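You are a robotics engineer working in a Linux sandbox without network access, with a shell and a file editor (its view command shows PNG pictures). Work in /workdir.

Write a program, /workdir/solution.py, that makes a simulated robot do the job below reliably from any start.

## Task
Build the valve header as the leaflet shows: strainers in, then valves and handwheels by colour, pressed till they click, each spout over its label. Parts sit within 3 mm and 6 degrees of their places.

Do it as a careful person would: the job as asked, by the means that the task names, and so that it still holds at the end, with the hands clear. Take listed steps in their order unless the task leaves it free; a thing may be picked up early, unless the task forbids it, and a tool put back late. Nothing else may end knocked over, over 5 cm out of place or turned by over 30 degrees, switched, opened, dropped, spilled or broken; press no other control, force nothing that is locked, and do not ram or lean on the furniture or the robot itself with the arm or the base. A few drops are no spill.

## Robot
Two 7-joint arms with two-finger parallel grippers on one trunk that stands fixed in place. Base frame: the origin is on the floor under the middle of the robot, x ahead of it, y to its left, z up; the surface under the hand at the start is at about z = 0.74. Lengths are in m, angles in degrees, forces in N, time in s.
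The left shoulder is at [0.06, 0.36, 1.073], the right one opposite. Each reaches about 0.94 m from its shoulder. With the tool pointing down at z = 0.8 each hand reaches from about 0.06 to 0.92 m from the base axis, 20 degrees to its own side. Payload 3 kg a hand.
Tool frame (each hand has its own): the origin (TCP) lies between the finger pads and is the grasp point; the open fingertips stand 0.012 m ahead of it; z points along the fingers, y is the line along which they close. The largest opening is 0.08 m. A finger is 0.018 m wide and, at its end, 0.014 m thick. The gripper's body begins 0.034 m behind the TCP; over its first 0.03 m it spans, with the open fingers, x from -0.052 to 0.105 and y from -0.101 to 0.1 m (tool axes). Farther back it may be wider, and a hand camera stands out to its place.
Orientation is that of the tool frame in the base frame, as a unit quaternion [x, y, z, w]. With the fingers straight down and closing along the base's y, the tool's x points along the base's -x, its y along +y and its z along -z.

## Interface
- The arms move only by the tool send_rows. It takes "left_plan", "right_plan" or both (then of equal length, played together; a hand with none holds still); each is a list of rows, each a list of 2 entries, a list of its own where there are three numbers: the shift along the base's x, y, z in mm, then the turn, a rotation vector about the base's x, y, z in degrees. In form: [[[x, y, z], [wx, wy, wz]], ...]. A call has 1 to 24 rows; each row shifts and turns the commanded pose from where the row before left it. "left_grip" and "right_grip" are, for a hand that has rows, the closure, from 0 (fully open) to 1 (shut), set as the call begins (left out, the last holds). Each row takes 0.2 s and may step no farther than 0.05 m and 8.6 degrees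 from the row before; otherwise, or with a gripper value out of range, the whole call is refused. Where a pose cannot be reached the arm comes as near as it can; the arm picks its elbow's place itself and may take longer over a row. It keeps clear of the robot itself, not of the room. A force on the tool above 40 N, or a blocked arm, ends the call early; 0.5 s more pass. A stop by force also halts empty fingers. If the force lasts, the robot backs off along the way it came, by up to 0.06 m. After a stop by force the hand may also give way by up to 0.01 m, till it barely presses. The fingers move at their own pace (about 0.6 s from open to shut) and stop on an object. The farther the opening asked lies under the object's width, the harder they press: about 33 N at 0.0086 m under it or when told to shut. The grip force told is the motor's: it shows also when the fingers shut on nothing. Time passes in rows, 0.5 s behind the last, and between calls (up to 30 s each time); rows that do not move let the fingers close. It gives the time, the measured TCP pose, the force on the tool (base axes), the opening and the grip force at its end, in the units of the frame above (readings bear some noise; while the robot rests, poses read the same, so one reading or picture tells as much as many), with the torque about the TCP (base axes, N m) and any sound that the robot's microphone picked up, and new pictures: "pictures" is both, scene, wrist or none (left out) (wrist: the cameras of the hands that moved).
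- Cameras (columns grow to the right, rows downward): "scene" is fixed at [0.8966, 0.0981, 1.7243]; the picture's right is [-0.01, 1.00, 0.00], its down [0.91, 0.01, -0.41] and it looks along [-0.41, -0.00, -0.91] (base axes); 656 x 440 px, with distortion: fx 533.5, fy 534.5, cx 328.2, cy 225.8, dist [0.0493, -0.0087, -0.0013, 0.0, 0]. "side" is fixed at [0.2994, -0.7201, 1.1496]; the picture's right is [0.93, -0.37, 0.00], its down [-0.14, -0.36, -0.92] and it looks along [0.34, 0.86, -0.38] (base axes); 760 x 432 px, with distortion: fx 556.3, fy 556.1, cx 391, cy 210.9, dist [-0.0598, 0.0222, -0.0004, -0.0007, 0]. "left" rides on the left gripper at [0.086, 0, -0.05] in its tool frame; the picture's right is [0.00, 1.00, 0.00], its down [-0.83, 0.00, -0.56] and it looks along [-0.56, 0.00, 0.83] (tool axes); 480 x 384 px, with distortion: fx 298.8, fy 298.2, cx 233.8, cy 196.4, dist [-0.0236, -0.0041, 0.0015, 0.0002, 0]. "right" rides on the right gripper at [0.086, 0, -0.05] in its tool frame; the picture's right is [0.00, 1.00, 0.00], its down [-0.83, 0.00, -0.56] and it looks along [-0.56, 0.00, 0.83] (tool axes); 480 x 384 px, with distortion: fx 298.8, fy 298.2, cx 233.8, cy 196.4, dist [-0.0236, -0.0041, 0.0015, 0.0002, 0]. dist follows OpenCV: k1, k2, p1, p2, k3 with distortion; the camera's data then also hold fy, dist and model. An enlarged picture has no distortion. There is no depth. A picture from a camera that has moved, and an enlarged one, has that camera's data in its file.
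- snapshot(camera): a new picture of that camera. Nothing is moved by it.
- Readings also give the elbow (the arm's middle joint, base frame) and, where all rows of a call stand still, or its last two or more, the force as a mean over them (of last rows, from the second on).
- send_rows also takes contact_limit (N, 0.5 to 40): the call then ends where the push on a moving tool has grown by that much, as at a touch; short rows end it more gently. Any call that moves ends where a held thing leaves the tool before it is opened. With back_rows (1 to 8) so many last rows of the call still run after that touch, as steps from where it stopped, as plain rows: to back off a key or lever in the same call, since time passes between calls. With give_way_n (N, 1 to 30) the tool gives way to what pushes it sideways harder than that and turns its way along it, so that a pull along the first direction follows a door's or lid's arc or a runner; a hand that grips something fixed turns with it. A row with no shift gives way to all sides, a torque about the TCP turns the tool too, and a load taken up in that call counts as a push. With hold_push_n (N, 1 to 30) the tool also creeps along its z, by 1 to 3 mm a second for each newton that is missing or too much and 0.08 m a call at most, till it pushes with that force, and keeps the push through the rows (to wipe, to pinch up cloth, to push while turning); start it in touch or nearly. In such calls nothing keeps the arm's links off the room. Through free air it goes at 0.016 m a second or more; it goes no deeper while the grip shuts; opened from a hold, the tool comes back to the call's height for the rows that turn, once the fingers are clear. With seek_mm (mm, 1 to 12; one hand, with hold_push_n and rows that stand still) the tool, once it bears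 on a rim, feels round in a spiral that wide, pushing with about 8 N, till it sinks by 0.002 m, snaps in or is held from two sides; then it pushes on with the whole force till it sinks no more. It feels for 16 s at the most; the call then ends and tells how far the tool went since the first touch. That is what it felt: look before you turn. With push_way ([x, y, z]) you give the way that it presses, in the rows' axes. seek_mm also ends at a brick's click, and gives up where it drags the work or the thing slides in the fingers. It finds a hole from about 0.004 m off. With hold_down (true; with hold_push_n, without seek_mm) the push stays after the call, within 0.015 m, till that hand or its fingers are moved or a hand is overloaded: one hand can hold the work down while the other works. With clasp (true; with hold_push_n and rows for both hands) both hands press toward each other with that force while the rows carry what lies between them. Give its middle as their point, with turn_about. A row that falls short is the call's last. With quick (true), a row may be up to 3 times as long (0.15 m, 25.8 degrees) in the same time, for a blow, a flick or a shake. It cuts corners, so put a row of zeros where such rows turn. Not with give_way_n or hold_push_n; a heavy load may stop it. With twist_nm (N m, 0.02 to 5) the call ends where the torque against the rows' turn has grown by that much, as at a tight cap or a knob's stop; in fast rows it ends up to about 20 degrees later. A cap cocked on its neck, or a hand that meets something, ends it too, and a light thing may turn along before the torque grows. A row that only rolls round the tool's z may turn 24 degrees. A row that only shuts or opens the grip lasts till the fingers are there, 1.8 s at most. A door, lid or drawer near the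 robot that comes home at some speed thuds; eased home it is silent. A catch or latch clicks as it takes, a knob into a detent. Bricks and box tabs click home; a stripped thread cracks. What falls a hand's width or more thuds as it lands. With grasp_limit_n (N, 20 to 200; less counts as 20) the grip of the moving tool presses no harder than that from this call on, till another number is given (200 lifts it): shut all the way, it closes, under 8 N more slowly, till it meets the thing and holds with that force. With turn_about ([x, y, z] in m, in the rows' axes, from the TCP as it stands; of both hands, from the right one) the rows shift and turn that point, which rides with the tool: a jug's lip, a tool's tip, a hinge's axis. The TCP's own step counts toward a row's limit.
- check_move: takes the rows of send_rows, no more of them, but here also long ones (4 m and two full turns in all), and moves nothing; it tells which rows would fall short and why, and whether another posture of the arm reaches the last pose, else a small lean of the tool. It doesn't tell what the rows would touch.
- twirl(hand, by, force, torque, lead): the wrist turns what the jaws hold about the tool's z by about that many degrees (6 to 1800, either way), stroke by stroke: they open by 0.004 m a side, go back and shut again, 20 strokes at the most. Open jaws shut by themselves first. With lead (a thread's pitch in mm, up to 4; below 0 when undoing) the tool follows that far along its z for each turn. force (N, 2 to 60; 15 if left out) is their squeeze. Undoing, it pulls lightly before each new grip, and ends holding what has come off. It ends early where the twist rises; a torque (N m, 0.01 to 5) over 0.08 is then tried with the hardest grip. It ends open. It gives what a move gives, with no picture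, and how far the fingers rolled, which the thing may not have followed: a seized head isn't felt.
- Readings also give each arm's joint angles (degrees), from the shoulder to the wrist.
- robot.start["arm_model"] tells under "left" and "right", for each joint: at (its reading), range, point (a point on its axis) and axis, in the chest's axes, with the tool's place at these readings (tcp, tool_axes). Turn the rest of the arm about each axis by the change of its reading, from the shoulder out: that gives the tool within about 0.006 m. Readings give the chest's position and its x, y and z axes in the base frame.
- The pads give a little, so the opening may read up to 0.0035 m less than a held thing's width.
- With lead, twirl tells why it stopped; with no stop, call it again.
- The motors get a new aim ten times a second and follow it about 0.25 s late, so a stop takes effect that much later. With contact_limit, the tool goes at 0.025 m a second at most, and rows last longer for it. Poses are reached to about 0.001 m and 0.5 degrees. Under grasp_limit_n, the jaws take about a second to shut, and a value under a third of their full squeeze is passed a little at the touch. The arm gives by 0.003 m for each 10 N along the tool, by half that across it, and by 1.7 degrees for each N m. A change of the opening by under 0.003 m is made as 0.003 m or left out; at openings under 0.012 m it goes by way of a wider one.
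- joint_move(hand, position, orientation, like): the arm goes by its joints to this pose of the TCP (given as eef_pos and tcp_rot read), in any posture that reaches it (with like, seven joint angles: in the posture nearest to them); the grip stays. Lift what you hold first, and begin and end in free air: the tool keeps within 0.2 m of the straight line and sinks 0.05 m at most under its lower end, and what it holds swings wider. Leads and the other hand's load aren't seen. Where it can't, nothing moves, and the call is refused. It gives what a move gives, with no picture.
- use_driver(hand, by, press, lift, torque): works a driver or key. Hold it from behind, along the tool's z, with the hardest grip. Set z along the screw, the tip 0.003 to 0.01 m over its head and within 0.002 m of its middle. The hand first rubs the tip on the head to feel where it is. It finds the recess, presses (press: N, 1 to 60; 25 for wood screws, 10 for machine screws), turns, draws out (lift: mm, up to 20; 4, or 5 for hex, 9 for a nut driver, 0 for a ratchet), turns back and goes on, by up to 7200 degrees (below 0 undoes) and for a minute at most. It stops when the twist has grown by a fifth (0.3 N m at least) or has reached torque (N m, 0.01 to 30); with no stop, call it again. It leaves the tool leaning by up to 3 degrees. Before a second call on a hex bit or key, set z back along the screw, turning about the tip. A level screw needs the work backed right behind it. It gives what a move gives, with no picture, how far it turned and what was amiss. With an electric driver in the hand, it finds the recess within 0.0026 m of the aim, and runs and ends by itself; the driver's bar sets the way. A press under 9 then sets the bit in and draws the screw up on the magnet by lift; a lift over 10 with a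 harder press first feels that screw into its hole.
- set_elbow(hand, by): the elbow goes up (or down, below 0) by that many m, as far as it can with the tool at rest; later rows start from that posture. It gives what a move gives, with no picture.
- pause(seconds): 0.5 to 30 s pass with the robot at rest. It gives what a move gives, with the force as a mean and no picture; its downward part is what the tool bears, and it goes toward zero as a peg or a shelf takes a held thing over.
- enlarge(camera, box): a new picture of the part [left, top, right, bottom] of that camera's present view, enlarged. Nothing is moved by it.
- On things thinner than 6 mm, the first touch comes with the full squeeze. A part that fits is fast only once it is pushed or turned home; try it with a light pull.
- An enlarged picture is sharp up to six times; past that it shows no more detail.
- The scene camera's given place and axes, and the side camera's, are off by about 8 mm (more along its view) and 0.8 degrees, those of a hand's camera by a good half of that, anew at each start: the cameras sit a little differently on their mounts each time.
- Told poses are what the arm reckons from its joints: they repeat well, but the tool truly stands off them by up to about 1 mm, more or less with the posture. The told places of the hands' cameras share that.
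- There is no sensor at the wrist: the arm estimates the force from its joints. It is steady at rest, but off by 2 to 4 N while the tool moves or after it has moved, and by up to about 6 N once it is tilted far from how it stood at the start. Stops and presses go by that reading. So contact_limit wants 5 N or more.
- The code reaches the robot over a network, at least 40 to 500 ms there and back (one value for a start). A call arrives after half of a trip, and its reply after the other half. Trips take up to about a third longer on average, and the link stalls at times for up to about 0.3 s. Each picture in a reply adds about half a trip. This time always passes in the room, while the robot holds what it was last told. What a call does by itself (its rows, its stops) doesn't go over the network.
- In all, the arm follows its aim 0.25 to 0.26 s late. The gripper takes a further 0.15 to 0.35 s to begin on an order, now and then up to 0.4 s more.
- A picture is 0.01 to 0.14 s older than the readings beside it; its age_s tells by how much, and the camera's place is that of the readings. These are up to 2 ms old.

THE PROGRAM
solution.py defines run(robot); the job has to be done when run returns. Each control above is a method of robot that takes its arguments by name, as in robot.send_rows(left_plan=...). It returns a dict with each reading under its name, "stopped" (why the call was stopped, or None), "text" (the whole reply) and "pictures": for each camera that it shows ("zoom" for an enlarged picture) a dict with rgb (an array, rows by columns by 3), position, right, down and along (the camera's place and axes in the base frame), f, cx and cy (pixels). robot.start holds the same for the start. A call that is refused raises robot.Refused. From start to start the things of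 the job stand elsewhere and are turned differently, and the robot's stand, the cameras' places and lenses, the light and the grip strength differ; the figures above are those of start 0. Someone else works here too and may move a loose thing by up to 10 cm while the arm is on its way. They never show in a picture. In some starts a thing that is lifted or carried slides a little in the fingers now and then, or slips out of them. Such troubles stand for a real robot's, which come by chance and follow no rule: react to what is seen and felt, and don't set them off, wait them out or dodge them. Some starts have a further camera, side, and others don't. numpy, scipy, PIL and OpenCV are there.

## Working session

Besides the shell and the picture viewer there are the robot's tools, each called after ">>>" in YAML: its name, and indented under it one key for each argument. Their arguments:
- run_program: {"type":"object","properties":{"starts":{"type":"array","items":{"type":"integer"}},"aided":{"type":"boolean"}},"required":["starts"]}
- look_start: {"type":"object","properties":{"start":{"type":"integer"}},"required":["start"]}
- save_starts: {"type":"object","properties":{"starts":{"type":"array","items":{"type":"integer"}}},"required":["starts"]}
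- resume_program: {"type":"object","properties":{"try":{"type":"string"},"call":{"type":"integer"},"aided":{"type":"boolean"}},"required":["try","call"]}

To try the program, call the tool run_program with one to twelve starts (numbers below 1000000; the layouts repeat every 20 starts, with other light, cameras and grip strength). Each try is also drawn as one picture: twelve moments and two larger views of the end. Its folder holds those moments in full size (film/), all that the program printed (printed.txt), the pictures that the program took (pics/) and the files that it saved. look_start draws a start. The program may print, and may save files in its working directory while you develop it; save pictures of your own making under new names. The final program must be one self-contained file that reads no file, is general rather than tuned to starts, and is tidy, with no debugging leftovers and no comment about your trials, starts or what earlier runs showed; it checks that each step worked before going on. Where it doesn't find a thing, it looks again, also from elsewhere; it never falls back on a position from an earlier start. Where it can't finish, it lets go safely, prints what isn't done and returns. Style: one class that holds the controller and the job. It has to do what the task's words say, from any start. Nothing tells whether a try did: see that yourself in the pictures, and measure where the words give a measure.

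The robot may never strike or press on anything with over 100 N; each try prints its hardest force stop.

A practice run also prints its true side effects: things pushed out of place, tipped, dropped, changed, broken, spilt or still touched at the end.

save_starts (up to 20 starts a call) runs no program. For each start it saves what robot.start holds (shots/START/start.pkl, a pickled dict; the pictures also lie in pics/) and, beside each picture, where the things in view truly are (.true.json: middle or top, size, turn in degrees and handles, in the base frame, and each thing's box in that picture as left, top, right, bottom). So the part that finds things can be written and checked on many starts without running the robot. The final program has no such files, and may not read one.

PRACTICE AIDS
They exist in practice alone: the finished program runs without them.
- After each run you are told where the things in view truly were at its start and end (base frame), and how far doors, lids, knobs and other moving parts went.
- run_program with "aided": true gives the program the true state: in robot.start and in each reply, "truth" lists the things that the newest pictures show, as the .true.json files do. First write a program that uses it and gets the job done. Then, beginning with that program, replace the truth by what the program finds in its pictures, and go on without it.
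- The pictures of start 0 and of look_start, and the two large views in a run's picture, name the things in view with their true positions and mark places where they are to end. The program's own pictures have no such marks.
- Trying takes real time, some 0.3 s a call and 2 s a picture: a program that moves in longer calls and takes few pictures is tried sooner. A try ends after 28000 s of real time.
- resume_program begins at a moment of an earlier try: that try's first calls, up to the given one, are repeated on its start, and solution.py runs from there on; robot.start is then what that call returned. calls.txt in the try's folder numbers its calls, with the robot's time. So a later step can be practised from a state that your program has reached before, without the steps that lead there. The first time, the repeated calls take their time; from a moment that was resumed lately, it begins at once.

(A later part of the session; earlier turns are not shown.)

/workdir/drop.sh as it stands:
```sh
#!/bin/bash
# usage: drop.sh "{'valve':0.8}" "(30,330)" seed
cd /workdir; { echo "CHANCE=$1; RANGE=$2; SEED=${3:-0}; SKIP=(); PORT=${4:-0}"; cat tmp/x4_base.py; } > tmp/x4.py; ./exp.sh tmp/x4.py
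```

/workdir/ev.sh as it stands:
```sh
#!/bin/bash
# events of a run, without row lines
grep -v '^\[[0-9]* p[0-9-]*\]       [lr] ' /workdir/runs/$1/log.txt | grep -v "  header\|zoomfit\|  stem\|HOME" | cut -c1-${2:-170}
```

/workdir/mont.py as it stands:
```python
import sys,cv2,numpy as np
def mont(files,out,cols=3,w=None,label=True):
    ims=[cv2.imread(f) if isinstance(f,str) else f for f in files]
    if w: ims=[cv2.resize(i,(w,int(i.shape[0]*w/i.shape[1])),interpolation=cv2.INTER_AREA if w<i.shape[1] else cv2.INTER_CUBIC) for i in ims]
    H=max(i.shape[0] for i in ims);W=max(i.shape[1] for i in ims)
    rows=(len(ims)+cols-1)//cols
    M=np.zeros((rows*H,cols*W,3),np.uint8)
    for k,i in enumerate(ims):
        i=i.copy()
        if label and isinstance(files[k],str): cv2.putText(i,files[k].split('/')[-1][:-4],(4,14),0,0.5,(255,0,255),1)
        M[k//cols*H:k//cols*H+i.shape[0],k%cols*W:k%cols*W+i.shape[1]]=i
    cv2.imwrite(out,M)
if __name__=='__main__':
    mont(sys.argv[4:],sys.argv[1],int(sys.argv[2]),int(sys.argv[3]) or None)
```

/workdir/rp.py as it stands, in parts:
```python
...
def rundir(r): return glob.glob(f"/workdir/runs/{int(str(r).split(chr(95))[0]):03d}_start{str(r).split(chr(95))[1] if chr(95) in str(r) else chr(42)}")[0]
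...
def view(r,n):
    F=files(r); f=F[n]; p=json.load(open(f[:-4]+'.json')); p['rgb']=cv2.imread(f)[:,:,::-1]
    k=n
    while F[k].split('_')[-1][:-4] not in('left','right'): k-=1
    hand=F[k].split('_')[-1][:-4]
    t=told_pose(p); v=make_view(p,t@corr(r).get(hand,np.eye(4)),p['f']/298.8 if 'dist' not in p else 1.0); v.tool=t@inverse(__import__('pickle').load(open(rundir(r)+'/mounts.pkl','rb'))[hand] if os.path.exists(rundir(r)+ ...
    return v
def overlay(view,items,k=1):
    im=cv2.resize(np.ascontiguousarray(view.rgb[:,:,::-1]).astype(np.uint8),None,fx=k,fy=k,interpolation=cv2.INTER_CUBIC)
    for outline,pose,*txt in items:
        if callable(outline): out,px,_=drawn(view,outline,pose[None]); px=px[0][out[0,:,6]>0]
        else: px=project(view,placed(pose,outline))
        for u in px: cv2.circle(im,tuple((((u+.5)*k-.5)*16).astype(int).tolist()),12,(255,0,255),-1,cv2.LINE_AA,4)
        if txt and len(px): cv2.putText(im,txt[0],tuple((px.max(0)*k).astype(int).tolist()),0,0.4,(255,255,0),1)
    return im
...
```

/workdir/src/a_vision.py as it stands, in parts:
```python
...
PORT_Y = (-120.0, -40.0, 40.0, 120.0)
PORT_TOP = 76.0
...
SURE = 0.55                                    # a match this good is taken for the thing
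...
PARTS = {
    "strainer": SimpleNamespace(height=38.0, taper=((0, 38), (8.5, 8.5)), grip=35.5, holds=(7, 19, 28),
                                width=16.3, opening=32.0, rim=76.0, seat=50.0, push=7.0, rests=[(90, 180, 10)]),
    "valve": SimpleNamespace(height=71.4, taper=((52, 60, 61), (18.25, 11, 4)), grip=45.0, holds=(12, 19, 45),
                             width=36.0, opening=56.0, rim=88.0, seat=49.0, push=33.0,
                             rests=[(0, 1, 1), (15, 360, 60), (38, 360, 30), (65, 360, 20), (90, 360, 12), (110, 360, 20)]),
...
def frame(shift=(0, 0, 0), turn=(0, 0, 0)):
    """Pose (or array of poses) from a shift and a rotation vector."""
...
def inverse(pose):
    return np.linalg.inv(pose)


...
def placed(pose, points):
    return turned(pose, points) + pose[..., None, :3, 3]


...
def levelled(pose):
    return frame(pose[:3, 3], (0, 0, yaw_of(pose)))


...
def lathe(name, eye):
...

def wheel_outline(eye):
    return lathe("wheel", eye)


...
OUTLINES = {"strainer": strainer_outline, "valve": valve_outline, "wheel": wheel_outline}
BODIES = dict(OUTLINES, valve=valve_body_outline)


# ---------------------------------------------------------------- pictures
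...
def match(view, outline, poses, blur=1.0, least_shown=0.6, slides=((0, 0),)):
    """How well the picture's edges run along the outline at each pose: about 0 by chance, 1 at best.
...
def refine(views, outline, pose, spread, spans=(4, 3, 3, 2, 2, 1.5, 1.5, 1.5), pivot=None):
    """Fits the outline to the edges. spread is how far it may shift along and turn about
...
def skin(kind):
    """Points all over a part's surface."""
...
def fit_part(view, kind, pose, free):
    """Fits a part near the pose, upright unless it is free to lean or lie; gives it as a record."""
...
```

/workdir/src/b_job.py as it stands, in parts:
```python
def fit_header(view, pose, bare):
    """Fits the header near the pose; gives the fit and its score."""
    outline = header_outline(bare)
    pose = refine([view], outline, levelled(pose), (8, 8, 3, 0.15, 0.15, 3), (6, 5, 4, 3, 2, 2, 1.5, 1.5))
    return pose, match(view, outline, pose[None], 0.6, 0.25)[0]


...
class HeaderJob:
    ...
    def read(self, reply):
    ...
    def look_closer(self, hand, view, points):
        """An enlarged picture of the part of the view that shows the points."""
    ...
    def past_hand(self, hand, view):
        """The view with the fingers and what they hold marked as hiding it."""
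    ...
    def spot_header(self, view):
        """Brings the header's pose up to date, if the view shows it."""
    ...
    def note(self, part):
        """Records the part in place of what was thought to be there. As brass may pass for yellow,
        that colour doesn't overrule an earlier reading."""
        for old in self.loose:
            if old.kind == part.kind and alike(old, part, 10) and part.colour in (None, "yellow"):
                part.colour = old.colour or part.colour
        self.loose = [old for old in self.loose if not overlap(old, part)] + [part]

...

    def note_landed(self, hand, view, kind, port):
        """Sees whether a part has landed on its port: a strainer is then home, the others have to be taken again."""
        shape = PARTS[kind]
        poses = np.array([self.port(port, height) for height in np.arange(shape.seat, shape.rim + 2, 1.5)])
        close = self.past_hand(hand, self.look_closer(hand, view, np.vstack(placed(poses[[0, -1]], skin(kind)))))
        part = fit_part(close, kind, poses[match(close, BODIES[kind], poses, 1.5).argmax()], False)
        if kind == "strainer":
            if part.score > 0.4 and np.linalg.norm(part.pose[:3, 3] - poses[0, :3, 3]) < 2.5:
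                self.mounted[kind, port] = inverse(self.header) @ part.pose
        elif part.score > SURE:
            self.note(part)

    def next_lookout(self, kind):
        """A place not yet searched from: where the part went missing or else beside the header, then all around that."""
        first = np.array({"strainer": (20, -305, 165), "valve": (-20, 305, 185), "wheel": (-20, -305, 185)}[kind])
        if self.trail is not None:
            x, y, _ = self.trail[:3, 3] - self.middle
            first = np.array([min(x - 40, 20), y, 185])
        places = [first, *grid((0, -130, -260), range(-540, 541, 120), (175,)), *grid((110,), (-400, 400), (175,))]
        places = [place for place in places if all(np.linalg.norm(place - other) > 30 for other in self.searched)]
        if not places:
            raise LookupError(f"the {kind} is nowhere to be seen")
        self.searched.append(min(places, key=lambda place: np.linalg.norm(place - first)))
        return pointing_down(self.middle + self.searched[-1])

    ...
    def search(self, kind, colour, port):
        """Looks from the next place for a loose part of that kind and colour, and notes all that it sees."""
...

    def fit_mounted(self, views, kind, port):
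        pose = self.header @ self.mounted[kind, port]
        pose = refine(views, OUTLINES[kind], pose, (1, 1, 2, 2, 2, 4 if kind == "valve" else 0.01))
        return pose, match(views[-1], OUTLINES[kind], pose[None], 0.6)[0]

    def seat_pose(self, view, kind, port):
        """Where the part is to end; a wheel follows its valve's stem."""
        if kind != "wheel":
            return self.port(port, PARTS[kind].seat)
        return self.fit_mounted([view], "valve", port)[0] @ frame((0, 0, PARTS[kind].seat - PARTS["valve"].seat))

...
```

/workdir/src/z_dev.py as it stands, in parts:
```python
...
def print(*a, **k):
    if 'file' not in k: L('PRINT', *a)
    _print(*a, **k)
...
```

```bash
cd /workdir && ./ev.sh 023_start2 200 | sed -n 1,90p; cat tmp/x4_base.py; cat exp.sh
```

```text
[0 p-1] calibrate left
[7 p2]   MOUNT 0.50 -1.09 6.28 -0.34 -0.52 0.05 header 637.1 134.2 739.9 r -0.0 -0.0 4.8
[7 p2] calibrate right
[15 p5]   MOUNT -0.68 -2.78 2.41 0.02 0.01 0.34 header 636.2 135.2 739.6 r -0.0 0.0 4.9
[15 p5] install strainer 0 0
[15 p5] search strainer None 0
[17 p6]   confirm 0 wheel yellow 0.82 622.1 -219.1 753.9 tilt 0 head 0 -> same ERR -0.9 0.9 0.4 yaw 0 tilt 0 yellow
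[17 p6]   confirm 0 wheel red 0.79 622.2 -129.3 753.6 tilt 0 head -0 -> same ERR -0.8 0.7 0.1 yaw 0 tilt 0 red ha
[18 p7]   confirm 0 strainer None 0.57 680.2 -151.2 763.5 tilt 0 head -0 -> strainer None 0.89 679.7 -151.5 764.4 tilt 0 head -0 ERR -1.3 0.5 0.4 yaw 0 tilt 0 mesh s
[19 p8]   confirm 0 strainer None 0.56 678.0 -196.7 767.1 tilt 0 head -0 -> strainer None 0.89 679.4 -197.2 764.9 tilt 0 head -0 ERR -1.6 0.8 0.9 yaw 0 tilt 0 mesh s
[20 p9]   confirm 0 strainer None 0.50 680.4 -243.5 763.1 tilt 0 head -0 -> strainer None 0.88 679.8 -243.2 764.1 tilt 0 head -0 ERR -1.2 0.8 0.1 yaw 0 tilt 0 mesh s
[21 p10]   confirm 0 strainer None 0.48 680.5 -105.1 763.2 tilt 0 head -0 -> strainer None 0.87 679.7 -105.6 764.2 tilt 0 head -0 ERR -1.3 0.4 0.2 yaw 0 tilt 0 mesh s
[22 p11]   confirm 0 strainer None 0.41 569.2 -207.9 773.1 tilt 0 head 0 -> None 
[23 p12]   confirm 0 strainer None 0.40 621.3 -201.9 773.0 tilt 0 head 0 -> None 
[23 p12] pick right strainer None 0.87 679.7 -105.6 745.2 r 0.0 -0.0 -0.0 None 0
[23 p12]   WAY right cost 1.3 room 6.6 yaw 0.0 pitch 0.0 hold 35.5 end False
[26 p14]   confirm 0 strainer None 0.52 679.7 -105.4 764.2 tilt 0 head -0 -> strainer None 0.91 679.7 -105.5 764.1 tilt 0 head -0 ERR -1.3 0.5 0.1 yaw 0 tilt 0 mesh s
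[26 p14]   AGAIN strainer None 0.91 679.7 -105.5 764.1 tilt 0 head -0
[26 p14]   WAY right cost 1.3 room 6.5 yaw 0.0 pitch 0.0 hold 35.5 end False
[29 p15]   confirm 0 strainer None 0.77 680.2 -105.4 763.5 tilt 0 head -0 -> same ERR -0.8 0.6 -0.5 yaw 0 tilt 0 mesh s
[29 p15]   AGAIN strainer None 0.77 680.2 -105.4 763.5 tilt 0 head -0
[33 p15] mount right 0
[36 p17]   HELD strainer 0.79 was 0.4 0.0 -35.0 r -0.0 -0.0 0.2 now 0.4 0.0 -35.0 r 0.0 0.5 0.2
[39 p19]   HELD strainer 0.79 was 0.4 0.0 -35.0 r 0.0 0.5 0.2 now 0.3 -0.0 -35.0 r -0.1 0.7 0.2
[46 p19] DROP strainer None 646.9 15.5 840.2 r -0.1 -0.7 5.0
[48 p20]    LIES mesh strainer 648 15 809 tilt 0 yaw -87.0
[48 p20]    LIES mesh strainer 681 -152 764 tilt 0 yaw -90.0
[48 p20]    LIES mesh strainer 681 -198 764 tilt 0 yaw -90.0
[48 p20]    LIES mesh strainer 681 -244 764 tilt 0 yaw -90.0
[50 p20] PRINT strainer 1: the strainer slipped out of the right hand
[50 p20] search strainer None 0
[54 p21] note_landed left  strainer 0
[55 p22]   confirm 0 wheel red 0.86 622.7 -130.6 753.5 tilt 0 head -0 -> same ERR -0.3 -0.6 0.0 yaw 0 tilt 0 red ha
[55 p22]   confirm 0 wheel green 0.81 557.3 -132.2 750.4 tilt 0 head -0 -> same ERR 0.3 -2.2 -3.1 yaw 0 tilt 0 green 
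[56 p23]   confirm 0 strainer None 0.47 684.3 15.0 769.5 tilt 0 head 0 -> None 
[57 p24]   confirm 0 strainer None 0.44 578.4 65.5 758.4 tilt 0 head 0 -> None 
[58 p25]   confirm 0 strainer None 0.38 674.0 -145.4 770.8 tilt 0 head 0 -> strainer None 0.62 675.4 -147.1 768.2 tilt 0 head 0 ERR -5.6 4.9 4.2 yaw 0 tilt 0 mesh s
[59 p26]   confirm 1 strainer None 0.33 570.0 176.0 748.4 tilt 90 head -85 -> None 
[59 p26] pick right strainer None 0.62 675.4 -147.1 749.2 r -0.0 0.0 0.0 None 0
[59 p26]   WAY right cost 1.3 room 7.6 yaw 0.0 pitch 0.0 hold 35.5 end False
[63 p28]   confirm 0 strainer None 0.11 674.8 -147.0 768.5 tilt 0 head 0 -> None 
[63 p28]   confirm 0 strainer None 0.67 680.0 -243.3 763.7 tilt 0 head 0 -> same ERR -1.0 0.7 -0.3 yaw 0 tilt 0 mesh s
[64 p29]   confirm 0 strainer None 0.64 679.7 -151.4 764.2 tilt 0 head 0 -> strainer None 0.92 679.8 -151.4 764.1 tilt 0 head -0 ERR -1.2 0.6 0.1 yaw 0 tilt 0 mesh s
[65 p30]   confirm 0 strainer None 0.62 680.5 -197.7 763.0 tilt 0 head -0 -> strainer None 0.90 679.7 -197.3 764.0 tilt 0 head -0 ERR -1.3 0.7 -0.0 yaw 0 tilt 0 mesh s
[66 p31]   confirm 0 strainer None 0.45 689.4 -253.0 763.3 tilt 0 head -0 -> None 
[67 p32]   confirm 0 strainer None 0.33 610.9 -141.1 769.5 tilt 0 head 0 -> None 
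[68 p33]   confirm 0 strainer None 0.32 609.7 -214.6 763.5 tilt 0 head 0 -> None 
[68 p33]   AGAIN strainer None 0.92 679.8 -151.4 764.1 tilt 0 head -0
[68 p33]   WAY right cost 1.3 room 7.5 yaw 0.0 pitch 0.0 hold 35.5 end False
[71 p34]   confirm 0 strainer None 0.77 680.5 -151.5 763.5 tilt 0 head -0 -> same ERR -0.5 0.5 -0.5 yaw 0 tilt 0 mesh s
[71 p34]   AGAIN strainer None 0.77 680.5 -151.5 763.5 tilt 0 head -0
[75 p34] mount right 0
[78 p36]   HELD strainer 0.79 was -0.4 0.0 -36.2 r 0.0 -0.0 -0.3 now -0.8 0.1 -36.0 r 0.1 0.1 -0.3
[80 p36] PRINT strainer 1: something is in the right hand's way
[80 p36] mount right 0
[83 p38]   HELD strainer 0.84 was -0.8 0.1 -36.0 r 0.1 0.1 -0.3 now -0.6 0.0 -36.2 r 0.1 0.5 -0.3
[85 p38] PRINT strainer 1: something is in the right hand's way
[85 p38] put_down right
[85 p38]   DOWN 421.2 67.6 776.2 yaw 1 pitch -0 part tilt 0
[88 p40]   HELD strainer 0.83 was -0.6 0.0 -36.2 r 0.1 0.5 -0.3 now -0.9 -0.0 -36.2 r -0.0 1.0 -0.3
[88 p40]   DOWN 421.2 67.6 776.3 yaw 1 pitch -0 part tilt 1
[93 p40] pick right strainer None 0.90 679.7 -197.3 745.0 r -0.0 0.0 -0.0 None 0
[93 p40]   WAY right cost 1.3 room 7.6 yaw 0.0 pitch 0.0 hold 35.5 end False
[96 p42]   confirm 0 strainer None 0.61 680.0 -197.3 763.9 tilt 0 head -0 -> strainer None 0.93 679.9 -197.4 763.9 tilt 0 head -0 ERR -1.1 0.6 -0.1 yaw 0 tilt 0 mesh s
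[96 p42]   AGAIN strainer None 0.93 679.9 -197.4 763.9 tilt 0 head -0
[96 p42]   WAY right cost 1.3 room 7.6 yaw 0.0 pitch 0.0 hold 35.5 end False
[99 p43]   confirm 0 strainer None 0.76 680.3 -197.5 763.5 tilt 0 head -0 -> same ERR -0.7 0.5 -0.5 yaw 0 tilt 0 mesh s
[99 p43]   AGAIN strainer None 0.76 680.3 -197.5 763.5 tilt 0 head -0
[103 p43] mount right 0
[106 p45]   HELD strainer 0.80 was -0.4 -0.0 -35.9 r -0.0 -0.2 0.1 now -0.7 -0.2 -35.5 r -0.3 -0.1 0.1
[108 p45] PRINT strainer 1: something is in the right hand's way
[108 p45] mount right 0
[111 p47]   HELD strainer 0.80 was -0.7 -0.2 -35.5 r -0.3 -0.1 0.1 now -0.7 -0.2 -35.6 r -0.3 0.2 0.1
[113 p47] PRINT strainer 1: something is in the right hand's way
[113 p47] put_down right
[113 p47]   DOWN 421.2 247.6 775.5 yaw -2 pitch -0 part tilt 0
[116 p49]   HELD strainer 0.80 was -0.7 -0.2 -35.6 r -0.3 0.2 0.1 now -0.8 -0.2 -35.7 r -0.2 0.9 0.1
[116 p49]   DOWN 421.2 247.6 775.7 yaw -2 pitch -0 part tilt 1
[121 p49] pick left strainer None 0.77 420.3 68.1 739.9 r 0.0 0.0 0.5 None 0
[121 p49]   WAY left cost 0.9 room 7.6 yaw 0.0 pitch 0.0 hold 35.5 end False
[126 p51]   confirm 0 strainer None 0.58 420.6 67.5 759.1 tilt 0 head 0 -> strainer None 0.88 420.6 67.6 759.0 tilt 0 head 0 ERR -0.3 -0.4 -0.0 yaw 0 tilt 0 mesh s
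[126 p51]   AGAIN strainer None 0.88 420.6 67.6 759.0 tilt 0 head 0
[126 p51]   WAY left cost 0.9 room 7.6 yaw 0.0 pitch 0.0 hold 35.5 end False
[129 p52]   confirm 0 strainer None 0.67 421.0 67.8 758.6 tilt 0 head 0 -> same ERR 0.0 -0.2 -0.4 yaw 0 tilt 0 mesh s
[129 p52]   AGAIN strainer None 0.67 421.0 67.8 758.6 tilt 0 head 0
[133 p52] mount left 0
[136 p54]   HELD strainer 0.77 was -0.4 -0.0 -36.1 r 0.0 0.1 0.6 now -0.5 -0.3 -35.5 r -0.6 0.1 0.6
[138 p54] PRINT strainer 1: something is in the left hand's way
[138 p54] mount left 0
[141 p56]   HELD strainer 0.74 was -0.5 -0.3 -35.5 r -0.6 0.1 0.6 now -0.7 0.1 -35.6 r 0.0 0.7 0.6

def run(robot):
    t0 = _time.process_time()
    j = HeaderJob(_Robot(robot)); R = j.robot
    _pk.dump({h.name: h.mount for h in j.hands}, open('mounts.pkl', 'wb'))
    rng = np.random.default_rng(int(abs(j.hands[0].tool[0, 3]) * 100) + SEED)
    send, pick = j.send, j.pick
    S = SimpleNamespace(left=None, port=None, count=0, fresh=set())
    def pick2(hand, part, colour, room):
        S.left = None
        key = (part.kind, len(j.mounted))
        if key not in S.fresh and rng.random() < CHANCE.get(part.kind, 0):
            S.left = rng.uniform(*RANGE)
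            S.port = int(rng.integers(1, 8)) if rng.random() < PORT else None
        S.fresh.add(key)
        return pick(hand, part, colour, room)
    def send2(hand, poses, opening=None, **o):
        over = hand.held and S.left is not None and S.port is not None and any(apart(hand.tool, j.port(k)) < 8 for k in range(4))
        if over: S.port -= 1
        if hand.held and S.left is not None and (S.port == 0 or S.port is None and len(poses) > 4 and not o.get('contact_limit')):
            if S.port == 0: S.left = -1
            d = np.cumsum([np.linalg.norm(b[:3, 3] - a[:3, 3]) for a, b in zip([hand.aim] + poses, poses)])
            if d[-1] > S.left:
                k = max(int(np.argmax(d > S.left)) - 1, 0); S.left = None
                held, hand.held = hand.held, None
                if k: send(hand, poses[:k])
                send(hand, poses[k:k + 3], opening=held.opening)
                send(hand, [hand.aim], opening=0)
                hand.held = held
                L('DROP', held.kind, held.colour, _pt(hand.tool))
                R.pause(seconds=2)
                for t in R.snapshot(camera='scene').get('truth') or []:
                    if any(w in t['name'] for w in ('strainer', 'push-fit', ' handwheel')) and (t['tilt'] > 4 or (held.colour or 'mesh') in t['name'] and {'strainer': 'strainer', 'valve': 'push-fit', 'wheel': 'handwheel'}[held.kind] in t['name']):
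                        L('   LIES', t['name'], _f(np.array(t['centre']) * 1000, 0), 'tilt', t['tilt'], 'yaw', t['yaw'])
                return send(hand, [hand.aim])
            S.left -= d[-1]
        return send(hand, poses, opening, **o)
    j.send, j.pick = send2, pick2
    for kind in SKIP:
        PARTS_SKIP.append(kind)
    try: j.run()
    except Exception: L(_tb.format_exc()); raise
    print(f'calls {_N[0]} time {_T[0]:.0f} cpu {_time.process_time() - t0:.0f}')
PARTS_SKIP = []
#!/bin/bash
cd /workdir; cat src/a_vision.py src/b_job.py src/z_dev.py $1 > solution.py; python3 -m py_compile solution.py && echo built
```

```bash
cd /workdir && python3 rp.py 23_2 "[19,20,21,22]" 2 480
```

```text
(no output)
```

View /workdir/tmp/a.jpg

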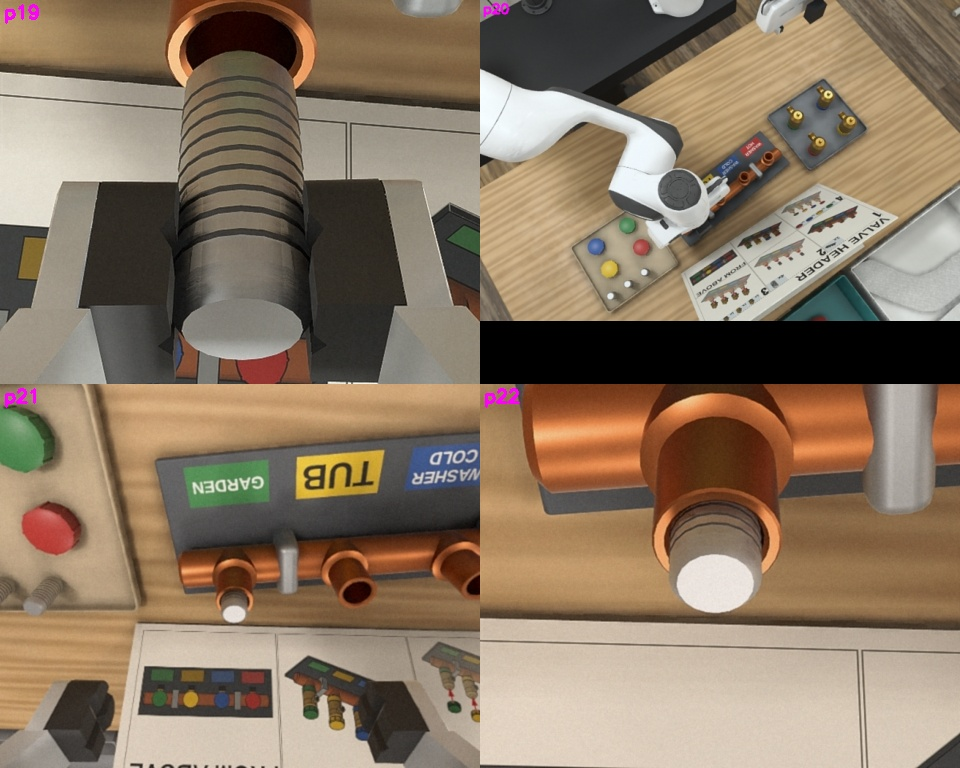

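```bash
cd /workdir && grep -n "p2[12]\]" runs/023_start2/log.txt | head -20; cat > tmp/t7.py <<'E'
from rp import *
v=view('23_2',21); c=view('23_2',22)
hd=frame((636.2,135.2,739.6),(0,0,4.9))
for l in open(rundir('23_2')+'/log.txt'):
    if 'p19]' in l and 'header' in l: print(l)
port=lambda n,h: hd@frame((0,PORT_Y[n],h))
poses=np.array([port(0,h) for h in np.arange(50,78,1.5)])
print(match(c,BODIES['strainer'],poses,1.5))
p=fit_part(c,'strainer',poses[match(c,BODIES['strainer'],poses,1.5).argmax()],False); print(p.score,inverse(port(0,50))@p.pose)
h2,s=fit_header(v,hd,range(4)); print(s,h2)
hd=h2
pose=refine([v,c],OUTLINES['strainer'],port(0,50),(1,1,2,2,2,.01)); print(match(c,OUTLINES['strainer'],pose[None],.6),inverse(port(0,50))@pose)
cv2.imwrite('tmp/a.jpg',np.hstack([overlay(c,[(OUTLINES['strainer'],p.pose)]),overlay(c,[(OUTLINES['strainer'],pose)])]))
E
PYTHONPATH=$PYTHONPATH:. python3 tmp/t7.py
```

```text
75:[54 p21] note_landed left  strainer 0
76:[55 p22]     zoomfit strainer None 0.36 646.8 15.5 809.1 tilt 0 head 5
77:[55 p22]   confirm 0 wheel red 0.86 622.7 -130.6 753.5 tilt 0 head -0 -> same ERR -0.3 -0.6 0.0 yaw 0 tilt 0 red ha
78:[55 p22]   confirm 0 wheel green 0.81 557.3 -132.2 750.4 tilt 0 head -0 -> same ERR 0.3 -2.2 -3.1 yaw 0 tilt 0 green 
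[39 p19]   header True 636.6 135.3 739.8 r -0.0 0.0 4.9 ERR -0.3 0.6 -0.2 yaw 5 tilt 0 copper

[0.29 0.33 0.29 0.27 0.22 0.2  0.18 0.24 0.2  0.21 0.21 0.22 0.19 0.18 0.13 0.13 0.15 0.1  0.06]
0.39657815183871076 [[ 1.    0.    0.   -0.26]
 [-0.    1.   -0.   -0.29]
 [-0.    0.    1.    1.62]
 [ 0.    0.    0.    1.  ]]
0.7484238173976124 [[  1.    -0.08  -0.   637.39]
 [  0.08   1.     0.   134.21]
 [  0.    -0.     1.   739.89]
 [  0.     0.     0.     1.  ]]
[0.54] [[ 1.    0.   -0.01 -0.1 ]
 [ 0.    1.    0.   -0.32]
 [ 0.01 -0.    1.    0.45]
 [ 0.    0.    0.    1.  ]]
```

```bash
cd /workdir && ls runs | tail -40; cat > tmp/t8.py <<'E'
from rp import *
import re
def head(eye):
    out=lathe('strainer',eye); out[...,6]*=out[...,2]>27; return out
for d in sorted(glob.glob('runs/02*')):
    r=d.split('/')[1].replace('start','')
    L=open(d+'/log.txt').read().split('\n'); hd=None
    for l in L:
        m=re.search(r'header True (.*) r (.*) ERR|header True (.*) r (.*)',l)
        if m:
            x=re.findall(r'-?\d+\.\d',l.split('True')[1])[:6]; x=list(map(float,x)); hd=frame(x[:3],x[3:])
        m=re.search(r'p(\d+)\]   MOUNTED strainer (\d) (\S+)',l)
        if m:
            n,k=int(m[1]),int(m[2]); v,c=view(r,n-1),view(r,n)
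            P=levelled(hd@frame((0,PORT_Y[k],50)))
            pose=refine([v,c],head,P,(1,1,2,2,2,.01))
            s=match(c,head,pose[None],.6)[0]
            o=''
            if k<3 and not any(f'MOUNTED strainer {k+1}' in q for q in L[:L.index(l)]):
                P2=levelled(hd@frame((0,PORT_Y[k+1],50))); p2=refine([v],head,P2,(1,1,2,2,2,.01)); o=f'empty(wide) {match(v,head,p2[None],.6)[0]:.2f} full(wide) {match(v,head,pose[None],.6)[0]:.2f}'
            print(r,k,m[3],f'{s:.2f}',(inverse(P)@pose)[:3,3],o)
E
PYTHONPATH=$PYTHONPATH:. python3 tmp/t8.py
```

```text
012_start5
012_start6
012_start7
013_start10
013_start11
013_start12
013_start13
013_start16
013_start18
013_start19
013_start8
013_start9
014_start0
015_start0
015_start12
015_start3
015_start5
015_start7
015_start9
016_start0
017_start21
017_start22
017_start23
017_start24
017_start30
017_start32
017_start38
017_start39
018_start4
019_start10
019_start18
019_start19
022_start0
022_start3
022_start5
022_start7
023_start1
023_start2
023_start8
023_start9
022_0 0 0.52 0.93 [0.09 0.37 0.31] empty(wide) -0.01 full(wide) 0.84
022_0 1 0.52 0.93 [0.15 0.31 0.29] empty(wide) 0.03 full(wide) 0.83
022_0 2 0.53 0.90 [0.17 0.16 0.3 ] empty(wide) 0.05 full(wide) 0.83
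022_0 3 0.54 0.95 [0.16 0.36 0.92] 
022_3 0 0.51 0.95 [-0.23  0.2   0.02] empty(wide) 0.01 full(wide) 0.85
022_3 1 0.53 0.90 [ 0.18 -0.04  0.33] empty(wide) 0.04 full(wide) 0.83
022_3 2 0.51 0.93 [-0.08 -0.07  0.17] empty(wide) -0.07 full(wide) 0.85
022_3 3 0.52 0.95 [-0.01  0.46  0.01] 
022_5 0 0.53 0.92 [0.08 0.16 0.05] empty(wide) 0.11 full(wide) 0.85
022_5 1 0.53 0.88 [0.22 0.04 0.  ] empty(wide) 0.08 full(wide) 0.85
022_5 2 0.55 0.92 [0.15 0.15 0.29] empty(wide) 0.03 full(wide) 0.88
022_5 3 0.47 0.86 [0.04 0.22 0.91] 
022_7 0 0.52 0.93 [ 0.17 -0.3   0.3 ] empty(wide) 0.03 full(wide) 0.86
022_7 1 0.53 0.93 [-0.08  0.08  0.29] empty(wide) 0.05 full(wide) 0.84
022_7 2 0.56 0.91 [0.3  0.03 0.41] empty(wide) 0.08 full(wide) 0.86
022_7 3 0.54 0.93 [0.15 0.19 0.07] 
023_1 0 0.55 0.94 [-0.02  0.47  0.15] empty(wide) 0.12 full(wide) 0.85
023_1 1 0.54 0.93 [ 0.17 -0.37  0.24] empty(wide) 0.12 full(wide) 0.83
023_1 2 0.55 0.94 [-0.25 -0.34  0.05] empty(wide) 0.13 full(wide) 0.84
023_1 3 0.47 0.87 [0.16 0.19 0.75] 
023_2 1 0.48 0.90 [-0.06  0.31 -0.07] empty(wide) 0.04 full(wide) 0.86
023_2 2 0.50 0.89 [0.12 0.02 0.25] empty(wide) 0.11 full(wide) 0.80
023_2 3 0.49 0.90 [ 0.15 -0.2   0.26] 
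023_8 0 0.56 0.94 [ 0.09 -0.21  0.44] empty(wide) -0.01 full(wide) 0.84
023_8 1 0.57 0.93 [-0.01 -0.27  0.43] empty(wide) -0.01 full(wide) 0.83
023_8 2 0.56 0.93 [ 0.09 -0.22  0.49] empty(wide) 0.08 full(wide) 0.83
023_8 3 0.56 0.94 [ 0.21 -0.39  0.71] 
023_9 0 0.51 0.93 [-0.03  0.42  0.07] empty(wide) 0.11 full(wide) 0.84
023_9 1 0.50 0.92 [0.03 0.45 0.18] empty(wide) 0.13 full(wide) 0.82
023_9 2 0.52 0.91 [-0.01 -0.05  0.24] empty(wide) 0.10 full(wide) 0.85
```

```bash
cd /workdir && python3 - <<'E'
import re
a=open('src/a_vision.py').read()
a=a.replace('''def wheel_outline(eye):''','''def sunk_strainer_outline(eye):
    out = lathe("strainer", eye)
    out[..., 6] *= out[..., 2] > PORT_TOP - PARTS["strainer"].seat + 1
    return out


def wheel_outline(eye):''')
a=a.replace('''BODIES = dict(OUTLINES, valve=valve_body_outline)
''','''BODIES = dict(OUTLINES, valve=valve_body_outline)
SEATED = dict(OUTLINES, strainer=sunk_strainer_outline)
''')
open('src/a_vision.py','w').write(a)
b=open('src/b_job.py').read()
old=b[b.index('    def note_landed'):b.index('    def next_lookout')]
new='''    def note_landed(self, hand, view, kind, port):
        """Sees whether a part has landed on its port: a strainer is then home, the others have to be taken again."""
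        self.spot_header(view)
        poses = np.array([self.port(port, height) for height in np.arange(PARTS[kind].seat, PARTS[kind].rim + 2, 1.5)])
        close = self.past_hand(hand, self.look_closer(hand, view, np.vstack(placed(poses[[0, -1]], skin(kind)))))
        if kind == "strainer":
            pose, score = self.fit_mounted([view, close], kind, port)
            if score > SURE:
                self.mounted[kind, port] = inverse(self.header) @ pose
        else:
            part = fit_part(close, kind, poses[match(close, BODIES[kind], poses, 1.5).argmax()], False)
            if part.score > SURE:
                self.note(part)

'''
b=b.replace(old,new)
old=b[b.index('    def fit_mounted'):b.index('    def seat_pose')]
new='''    def fit_mounted(self, views, kind, port):
        """Fits a part that is taken to be on its seat; gives the fit and its score."""
        pose = self.header @ self.mounted.get((kind, port), frame((0, PORT_Y[port], PARTS[kind].seat)))
        pose = refine(views, SEATED[kind], pose, (1, 1, 2, 2, 2, 4 if kind == "valve" else 0.01))
        return pose, match(views[-1], SEATED[kind], pose[None], 0.6)[0]

'''
b=b.replace(old,new)
open('src/b_job.py','w').write(b)
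E
./drop.sh "{'valve':0.8}" "(40,330)" 1 0.25
```

```text
built
```

>>> run_program:
  starts: [0,3,6,11,14]
  aided: true

```text
start 0: the program ran to its end; ended at 1031 s after 833 calls; force stops 0; side effects: none; picture: runs/024_start0/film.png
truly, at the start (base frame, m): copper header middle [0.608, 0.078, 0.778], turned -93.0 degrees; mesh strainer middle [0.681, -0.156, 0.764], turned -90.0 degrees; mesh strainer middle [0.681, -0.202, 0.764], turned -90.0 degrees; mesh strainer middle [0.681, -0.248, 0.764], turned -90.0 degrees; mesh strainer middle [0.681, -0.294, 0.764], turned -90.0 degrees; red push-fit valve middle [0.662, 0.335, 0.781], turned -90.0 degrees; red handwheel middle [0.623, -0.18, 0.753], turned -90.0 degrees; blue push-fit valve middle [0.572, 0.435, 0.781], turned -90.0 degrees; blue handwheel middle [0.557, -0.27, 0.753], turned -90.0 degrees; yellow push-fit valve middle [0.662, 0.435, 0.781], turned -90.0 degrees; yellow handwheel middle [0.623, -0.27, 0.753], turned -90.0 degrees; green push-fit valve middle [0.572, 0.335, 0.781], turned -90.0 degrees; green handwheel middle [0.557, -0.18, 0.753], turned -90.0 degrees; handwheel tray middle [0.615, -0.225, 0.747], turned -90.0 degrees; valve tray middle [0.615, 0.385, 0.747], turned -90.0 degrees; header leaflet middle [0.839, 0.095, 0.873], turned -91.0 degrees
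truly, at the end (base frame, m): copper header middle [0.608, 0.078, 0.778], turned -93.0 degrees; mesh strainer middle [0.623, -0.043, 0.809], turned -93.0 degrees; mesh strainer middle [0.626, 0.037, 0.809], turned -93.0 degrees; mesh strainer middle [0.63, 0.118, 0.809], turned -93.0 degrees; mesh strainer middle [0.634, 0.197, 0.809], turned -66.0 degrees; red push-fit valve middle [0.628, 0.197, 0.835], turned -94.0 degrees; red handwheel middle [0.623, -0.18, 0.753], turned -90.0 degrees; blue push-fit valve middle [0.622, 0.117, 0.825], turned -93.0 degrees; blue handwheel middle [0.557, -0.27, 0.753], turned -90.0 degrees; yellow push-fit valve middle [0.618, 0.038, 0.825], turned -93.0 degrees; yellow handwheel middle [0.623, -0.27, 0.753], turned -90.0 degrees; green push-fit valve middle [0.614, -0.042, 0.825], turned -93.0 degrees; green handwheel middle [0.557, -0.18, 0.753], turned -90.0 degrees; valve tray middle [0.615, 0.384, 0.747], turned -90.0 degrees; handwheel tray middle [0.615, -0.225, 0.747], turned -90.0 degrees
valve 2: the valve slipped out of the left hand
valve 4: the valve slipped out of the left hand
valve 4 has to wait: the valve is nowhere to be seen
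valve 4 has to wait: the valve is nowhere to be seen
Not done: valve 4, wheel 1, wheel 2, wheel 3, wheel 4
calls 833 time 1030 cpu 148

start 3: the program ran to its end; ended at 1081 s after 634 calls; force stops 0; side effects: none; picture: runs/024_start3/film.png
truly, at the start (base frame, m): copper header middle [0.612, 0.08, 0.778], turned -75.0 degrees; mesh strainer middle [0.681, -0.156, 0.764], turned -90.0 degrees; mesh strainer middle [0.681, -0.202, 0.764], turned -90.0 degrees; mesh strainer middle [0.681, -0.248, 0.764], turned -90.0 degrees; mesh strainer middle [0.681, -0.294, 0.764], turned -90.0 degrees; red push-fit valve middle [0.662, 0.335, 0.781], turned -90.0 degrees; red handwheel middle [0.623, -0.18, 0.753], turned -90.0 degrees; blue push-fit valve middle [0.572, 0.435, 0.781], turned -90.0 degrees; blue handwheel middle [0.557, -0.27, 0.753], turned -90.0 degrees; yellow push-fit valve middle [0.662, 0.435, 0.781], turned -90.0 degrees; yellow handwheel middle [0.623, -0.27, 0.753], turned -90.0 degrees; green push-fit valve middle [0.572, 0.335, 0.781], turned -90.0 degrees; green handwheel middle [0.557, -0.18, 0.753], turned -90.0 degrees; valve tray middle [0.615, 0.385, 0.747], turned -90.0 degrees; header leaflet middle [0.83, 0.089, 0.873], turned -91.0 degrees; handwheel tray middle [0.615, -0.225, 0.747], turned -90.0 degrees
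truly, at the end (base frame, m): copper header middle [0.612, 0.08, 0.778], turned -75.0 degrees; mesh strainer middle [0.663, -0.03, 0.809], turned -76.0 degrees; mesh strainer middle [0.642, 0.047, 0.809], turned -76.0 degrees; mesh strainer middle [0.622, 0.124, 0.809], turned -75.0 degrees; mesh strainer middle [0.601, 0.202, 0.809], turned -75.0 degrees; red push-fit valve middle [0.593, 0.199, 0.825], turned -75.0 degrees; red handwheel middle [0.601, 0.201, 0.858], turned -74.0 degrees; blue push-fit valve middle [0.614, 0.122, 0.825], turned -75.0 degrees; blue handwheel middle [0.621, 0.124, 0.858], turned -76.0 degrees; yellow push-fit valve middle [0.634, 0.044, 0.825], turned -75.0 degrees; yellow handwheel middle [0.642, 0.047, 0.858], turned -74.0 degrees; green push-fit valve middle [0.655, -0.033, 0.825], turned -75.0 degrees; green handwheel middle [0.663, -0.031, 0.858], turned -75.0 degrees; valve tray middle [0.616, 0.389, 0.747], turned -89.0 degrees; handwheel tray middle [0.615, -0.225, 0.747], turned -90.0 degrees
valve 2: the valve slipped out of the left hand
valve 3: the valve slipped out of the left hand
valve 4: the valve slipped out of the left hand
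The header is built.
calls 634 time 1081 cpu 28

start 6: the program ran to its end; ended at 865 s after 634 calls; force stops 0; side effects: none; picture: runs/024_start6/film.png
truly, at the start (base frame, m): copper header middle [0.614, 0.137, 0.778], turned -92.0 degrees; mesh strainer middle [0.681, -0.106, 0.764], turned -90.0 degrees; mesh strainer middle [0.681, -0.152, 0.764], turned -90.0 degrees; mesh strainer middle [0.681, -0.198, 0.764], turned -90.0 degrees; mesh strainer middle [0.681, -0.244, 0.764], turned -90.0 degrees; red push-fit valve middle [0.662, 0.385, 0.781], turned -90.0 degrees; red handwheel middle [0.623, -0.13, 0.753], turned -90.0 degrees; blue push-fit valve middle [0.572, 0.485, 0.781], turned -90.0 degrees; blue handwheel middle [0.557, -0.22, 0.753], turned -90.0 degrees; yellow push-fit valve middle [0.662, 0.485, 0.781], turned -90.0 degrees; yellow handwheel middle [0.623, -0.22, 0.753], turned -90.0 degrees; green push-fit valve middle [0.572, 0.385, 0.781], turned -90.0 degrees; green handwheel middle [0.557, -0.13, 0.753], turned -90.0 degrees; valve tray middle [0.615, 0.435, 0.747], turned -90.0 degrees; header leaflet middle [0.843, 0.162, 0.873], turned -91.0 degrees; handwheel tray middle [0.615, -0.175, 0.747], turned -90.0 degrees
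truly, at the end (base frame, m): copper header middle [0.614, 0.137, 0.778], turned -92.0 degrees; mesh strainer middle [0.629, 0.016, 0.809], turned -94.0 degrees; mesh strainer middle [0.632, 0.096, 0.809], turned -92.0 degrees; mesh strainer middle [0.635, 0.177, 0.809], turned -83.0 degrees; mesh strainer middle [0.638, 0.256, 0.809], turned -67.0 degrees; red push-fit valve middle [0.63, 0.256, 0.825], turned -92.0 degrees; red handwheel middle [0.623, -0.13, 0.753], turned -90.0 degrees; blue push-fit valve middle [0.627, 0.176, 0.825], turned -92.0 degrees; blue handwheel middle [0.557, -0.22, 0.753], turned -90.0 degrees; yellow push-fit valve middle [0.471, 0.299, 0.755], turned 20.0 degrees; yellow handwheel middle [0.623, -0.22, 0.753], turned -90.0 degrees; green push-fit valve middle [0.622, 0.016, 0.825], turned -92.0 degrees; green handwheel middle [0.557, -0.13, 0.753], turned -90.0 degrees; valve tray middle [0.615, 0.436, 0.747], turned -90.0 degrees; handwheel tray middle [0.615, -0.175, 0.747], turned -90.0 degrees
not get where it was sent: out of reach
valve 2: the right hand did not get where it was sent: out of reach
valve 2: the right hand did not get where it was sent: out of reach
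valve 2: the right hand did not get where it was sent: out of reach
valve 2: the right hand did not get where it was sent: out of reach
valve 2: the right hand did not get where it was sent: out of reach
valve 2: the right hand did not get where it was sent: out of reach
valve 2: the right hand did not get where it was sent: out of reach
valve 2: the right hand did not get where it was sent: out of reach
valve 2: the right hand did not get where it was sent: out of reach
valve 2: the right hand did not get where it was sent: out of reach
valve 2: the right hand did not get where it was sent: out of reach
valve 2: the right hand did not get where it was sent: out of reach
valve 2: the right hand did not get where it was sent: out of reach
valve 2: the right hand did not get where it was sent: out of reach
valve 2: the right hand did not get where it was sent: out of reach
valve 2: the right hand did not get where it was sent: out of reach
valve 2: the right hand did not get where it was sent: out of reach
valve 2: the right hand did not get where it was sent: out of reach
valve 2: the right hand did not get where it was sent: out of reach
valve 2: the right hand did not get where it was sent: out of reach
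valve 2: the right hand did not get where it was sent: out of reach
valve 2: the right hand did not get where it was sent: out of reach
valve 2: the right hand did not get where it was sent: out of reach
valve 2: the right hand did not get where it was sent: out of reach
valve 2: the right hand did not get where it was sent: out of reach
valve 2: the right hand did not get where it was sent: out of reach
valve 2: the right hand did not get where it was sent: out of reach
valve 2: the right hand did not get where it was sent: out of reach
valve 2: the right hand did not get where it was sent: out of reach
valve 2: the right hand did not get where it was sent: out of reach
valve 2: the right hand did not get where it was sent: out of reach
valve 2: the right hand did not get where it was sent: out of reach
valve 2: the right hand did not get where it was sent: out of reach
valve 2: the right hand did not get where it was sent: out of reach
valve 2: the right hand did not get where it was sent: out of reach
Not done: valve 2, wheel 1, wheel 2, wheel 3, wheel 4
calls 634 time 865 cpu 48

start 11: the program ran to its end; ended at 1077 s after 634 calls; force stops 0; side effects: none; picture: runs/024_start11/film.png
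truly, at the start (base frame, m): copper header middle [0.663, 0.168, 0.778], turned -83.0 degrees; mesh strainer middle [0.734, -0.062, 0.764], turned -93.0 degrees; mesh strainer middle [0.731, -0.108, 0.764], turned -93.0 degrees; mesh strainer middle [0.729, -0.154, 0.764], turned -93.0 degrees; mesh strainer middle [0.727, -0.2, 0.764], turned -93.0 degrees; red push-fit valve middle [0.712, 0.435, 0.781], turned -90.0 degrees; red handwheel middle [0.675, -0.083, 0.753], turned -93.0 degrees; blue push-fit valve middle [0.622, 0.535, 0.781], turned -90.0 degrees; blue handwheel middle [0.604, -0.17, 0.753], turned -93.0 degrees; yellow push-fit valve middle [0.712, 0.535, 0.781], turned -90.0 degrees; yellow handwheel middle [0.67, -0.173, 0.753], turned -93.0 degrees; green push-fit valve middle [0.622, 0.435, 0.781], turned -90.0 degrees; green handwheel middle [0.609, -0.08, 0.753], turned -93.0 degrees; handwheel tray middle [0.664, -0.128, 0.747], turned -93.0 degrees; valve tray middle [0.665, 0.485, 0.747], turned -90.0 degrees
truly, at the end (base frame, m): copper header middle [0.663, 0.168, 0.778], turned -83.0 degrees; mesh strainer middle [0.698, 0.052, 0.809], turned -82.0 degrees; mesh strainer middle [0.687, 0.131, 0.809], turned -87.0 degrees; mesh strainer middle [0.678, 0.211, 0.809], turned -87.0 degrees; mesh strainer middle [0.668, 0.29, 0.809], turned -88.0 degrees; red push-fit valve middle [0.66, 0.289, 0.825], turned -83.0 degrees; red handwheel middle [0.668, 0.29, 0.858], turned -84.0 degrees; blue push-fit valve middle [0.67, 0.209, 0.825], turned -83.0 degrees; blue handwheel middle [0.678, 0.21, 0.858], turned -83.0 degrees; yellow push-fit valve middle [0.679, 0.13, 0.825], turned -83.0 degrees; yellow handwheel middle [0.687,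 0.131, 0.858], turned -82.0 degrees; green push-fit valve middle [0.689, 0.051, 0.825], turned -83.0 degrees; green handwheel middle [0.697, 0.052, 0.858], turned -84.0 degrees; valve tray middle [0.665, 0.485, 0.747], turned -90.0 degrees
valve 1: the valve slipped out of the left hand
valve 3: the valve slipped out of the left hand
valve 4: the valve slipped out of the left hand
The header is built.
calls 634 time 1077 cpu 29

start 14: the program ran to its end; ended at 836 s after 603 calls; force stops 0; side effects: none; picture: runs/024_start14/film.png
truly, at the start (base frame, m): copper header middle [0.617, 0.08, 0.778], turned -102.0 degrees; mesh strainer middle [0.686, -0.16, 0.764], turned -95.0 degrees; mesh strainer middle [0.682, -0.206, 0.764], turned -95.0 degrees; mesh strainer middle [0.679, -0.252, 0.764], turned -95.0 degrees; mesh strainer middle [0.675, -0.297, 0.764], turned -95.0 degrees; red push-fit valve middle [0.662, 0.335, 0.781], turned -90.0 degrees; red handwheel middle [0.626, -0.179, 0.753], turned -95.0 degrees; blue push-fit valve middle [0.572, 0.435, 0.781], turned -90.0 degrees; blue handwheel middle [0.553, -0.263, 0.753], turned -95.0 degrees; yellow push-fit valve middle [0.662, 0.435, 0.781], turned -90.0 degrees; yellow handwheel middle [0.619, -0.269, 0.753], turned -95.0 degrees; green push-fit valve middle [0.572, 0.335, 0.781], turned -90.0 degrees; green handwheel middle [0.561, -0.174, 0.753], turned -95.0 degrees; handwheel tray middle [0.615, -0.223, 0.747], turned -95.0 degrees; valve tray middle [0.615, 0.385, 0.747], turned -90.0 degrees; header leaflet middle [0.832, 0.089, 0.873], turned -90.0 degrees
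truly, at the end (base frame, m): copper header middle [0.617, 0.08, 0.778], turned -102.0 degrees; mesh strainer middle [0.611, -0.041, 0.809], turned -133.0 degrees; mesh strainer middle [0.629, 0.036, 0.809], turned -108.0 degrees; mesh strainer middle [0.646, 0.115, 0.809], turned -108.0 degrees; mesh strainer middle [0.663, 0.193, 0.809], turned -116.0 degrees; red push-fit valve middle [0.655, 0.194, 0.825], turned -103.0 degrees; red handwheel middle [0.663, 0.193, 0.858], turned -104.0 degrees; blue push-fit valve middle [0.638, 0.116, 0.825], turned -103.0 degrees; blue handwheel middle [0.645, 0.115, 0.858], turned -102.0 degrees; yellow push-fit valve middle [0.62, 0.038, 0.825], turned -103.0 degrees; yellow handwheel middle [0.628, 0.035, 0.858], turned -104.0 degrees; green push-fit valve middle [0.603, -0.04, 0.825], turned -102.0 degrees; green handwheel middle [0.611, -0.042, 0.858], turned -104.0 degrees; valve tray middle [0.617, 0.38, 0.747], turned -92.0 degrees; handwheel tray middle [0.615, -0.223, 0.747], turned -95.0 degrees
valve 1: the valve slipped out of the left hand
valve 2: the valve slipped out of the left hand
valve 3: the valve slipped out of the left hand
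The header is built.
calls 603 time 836 cpu 29
```

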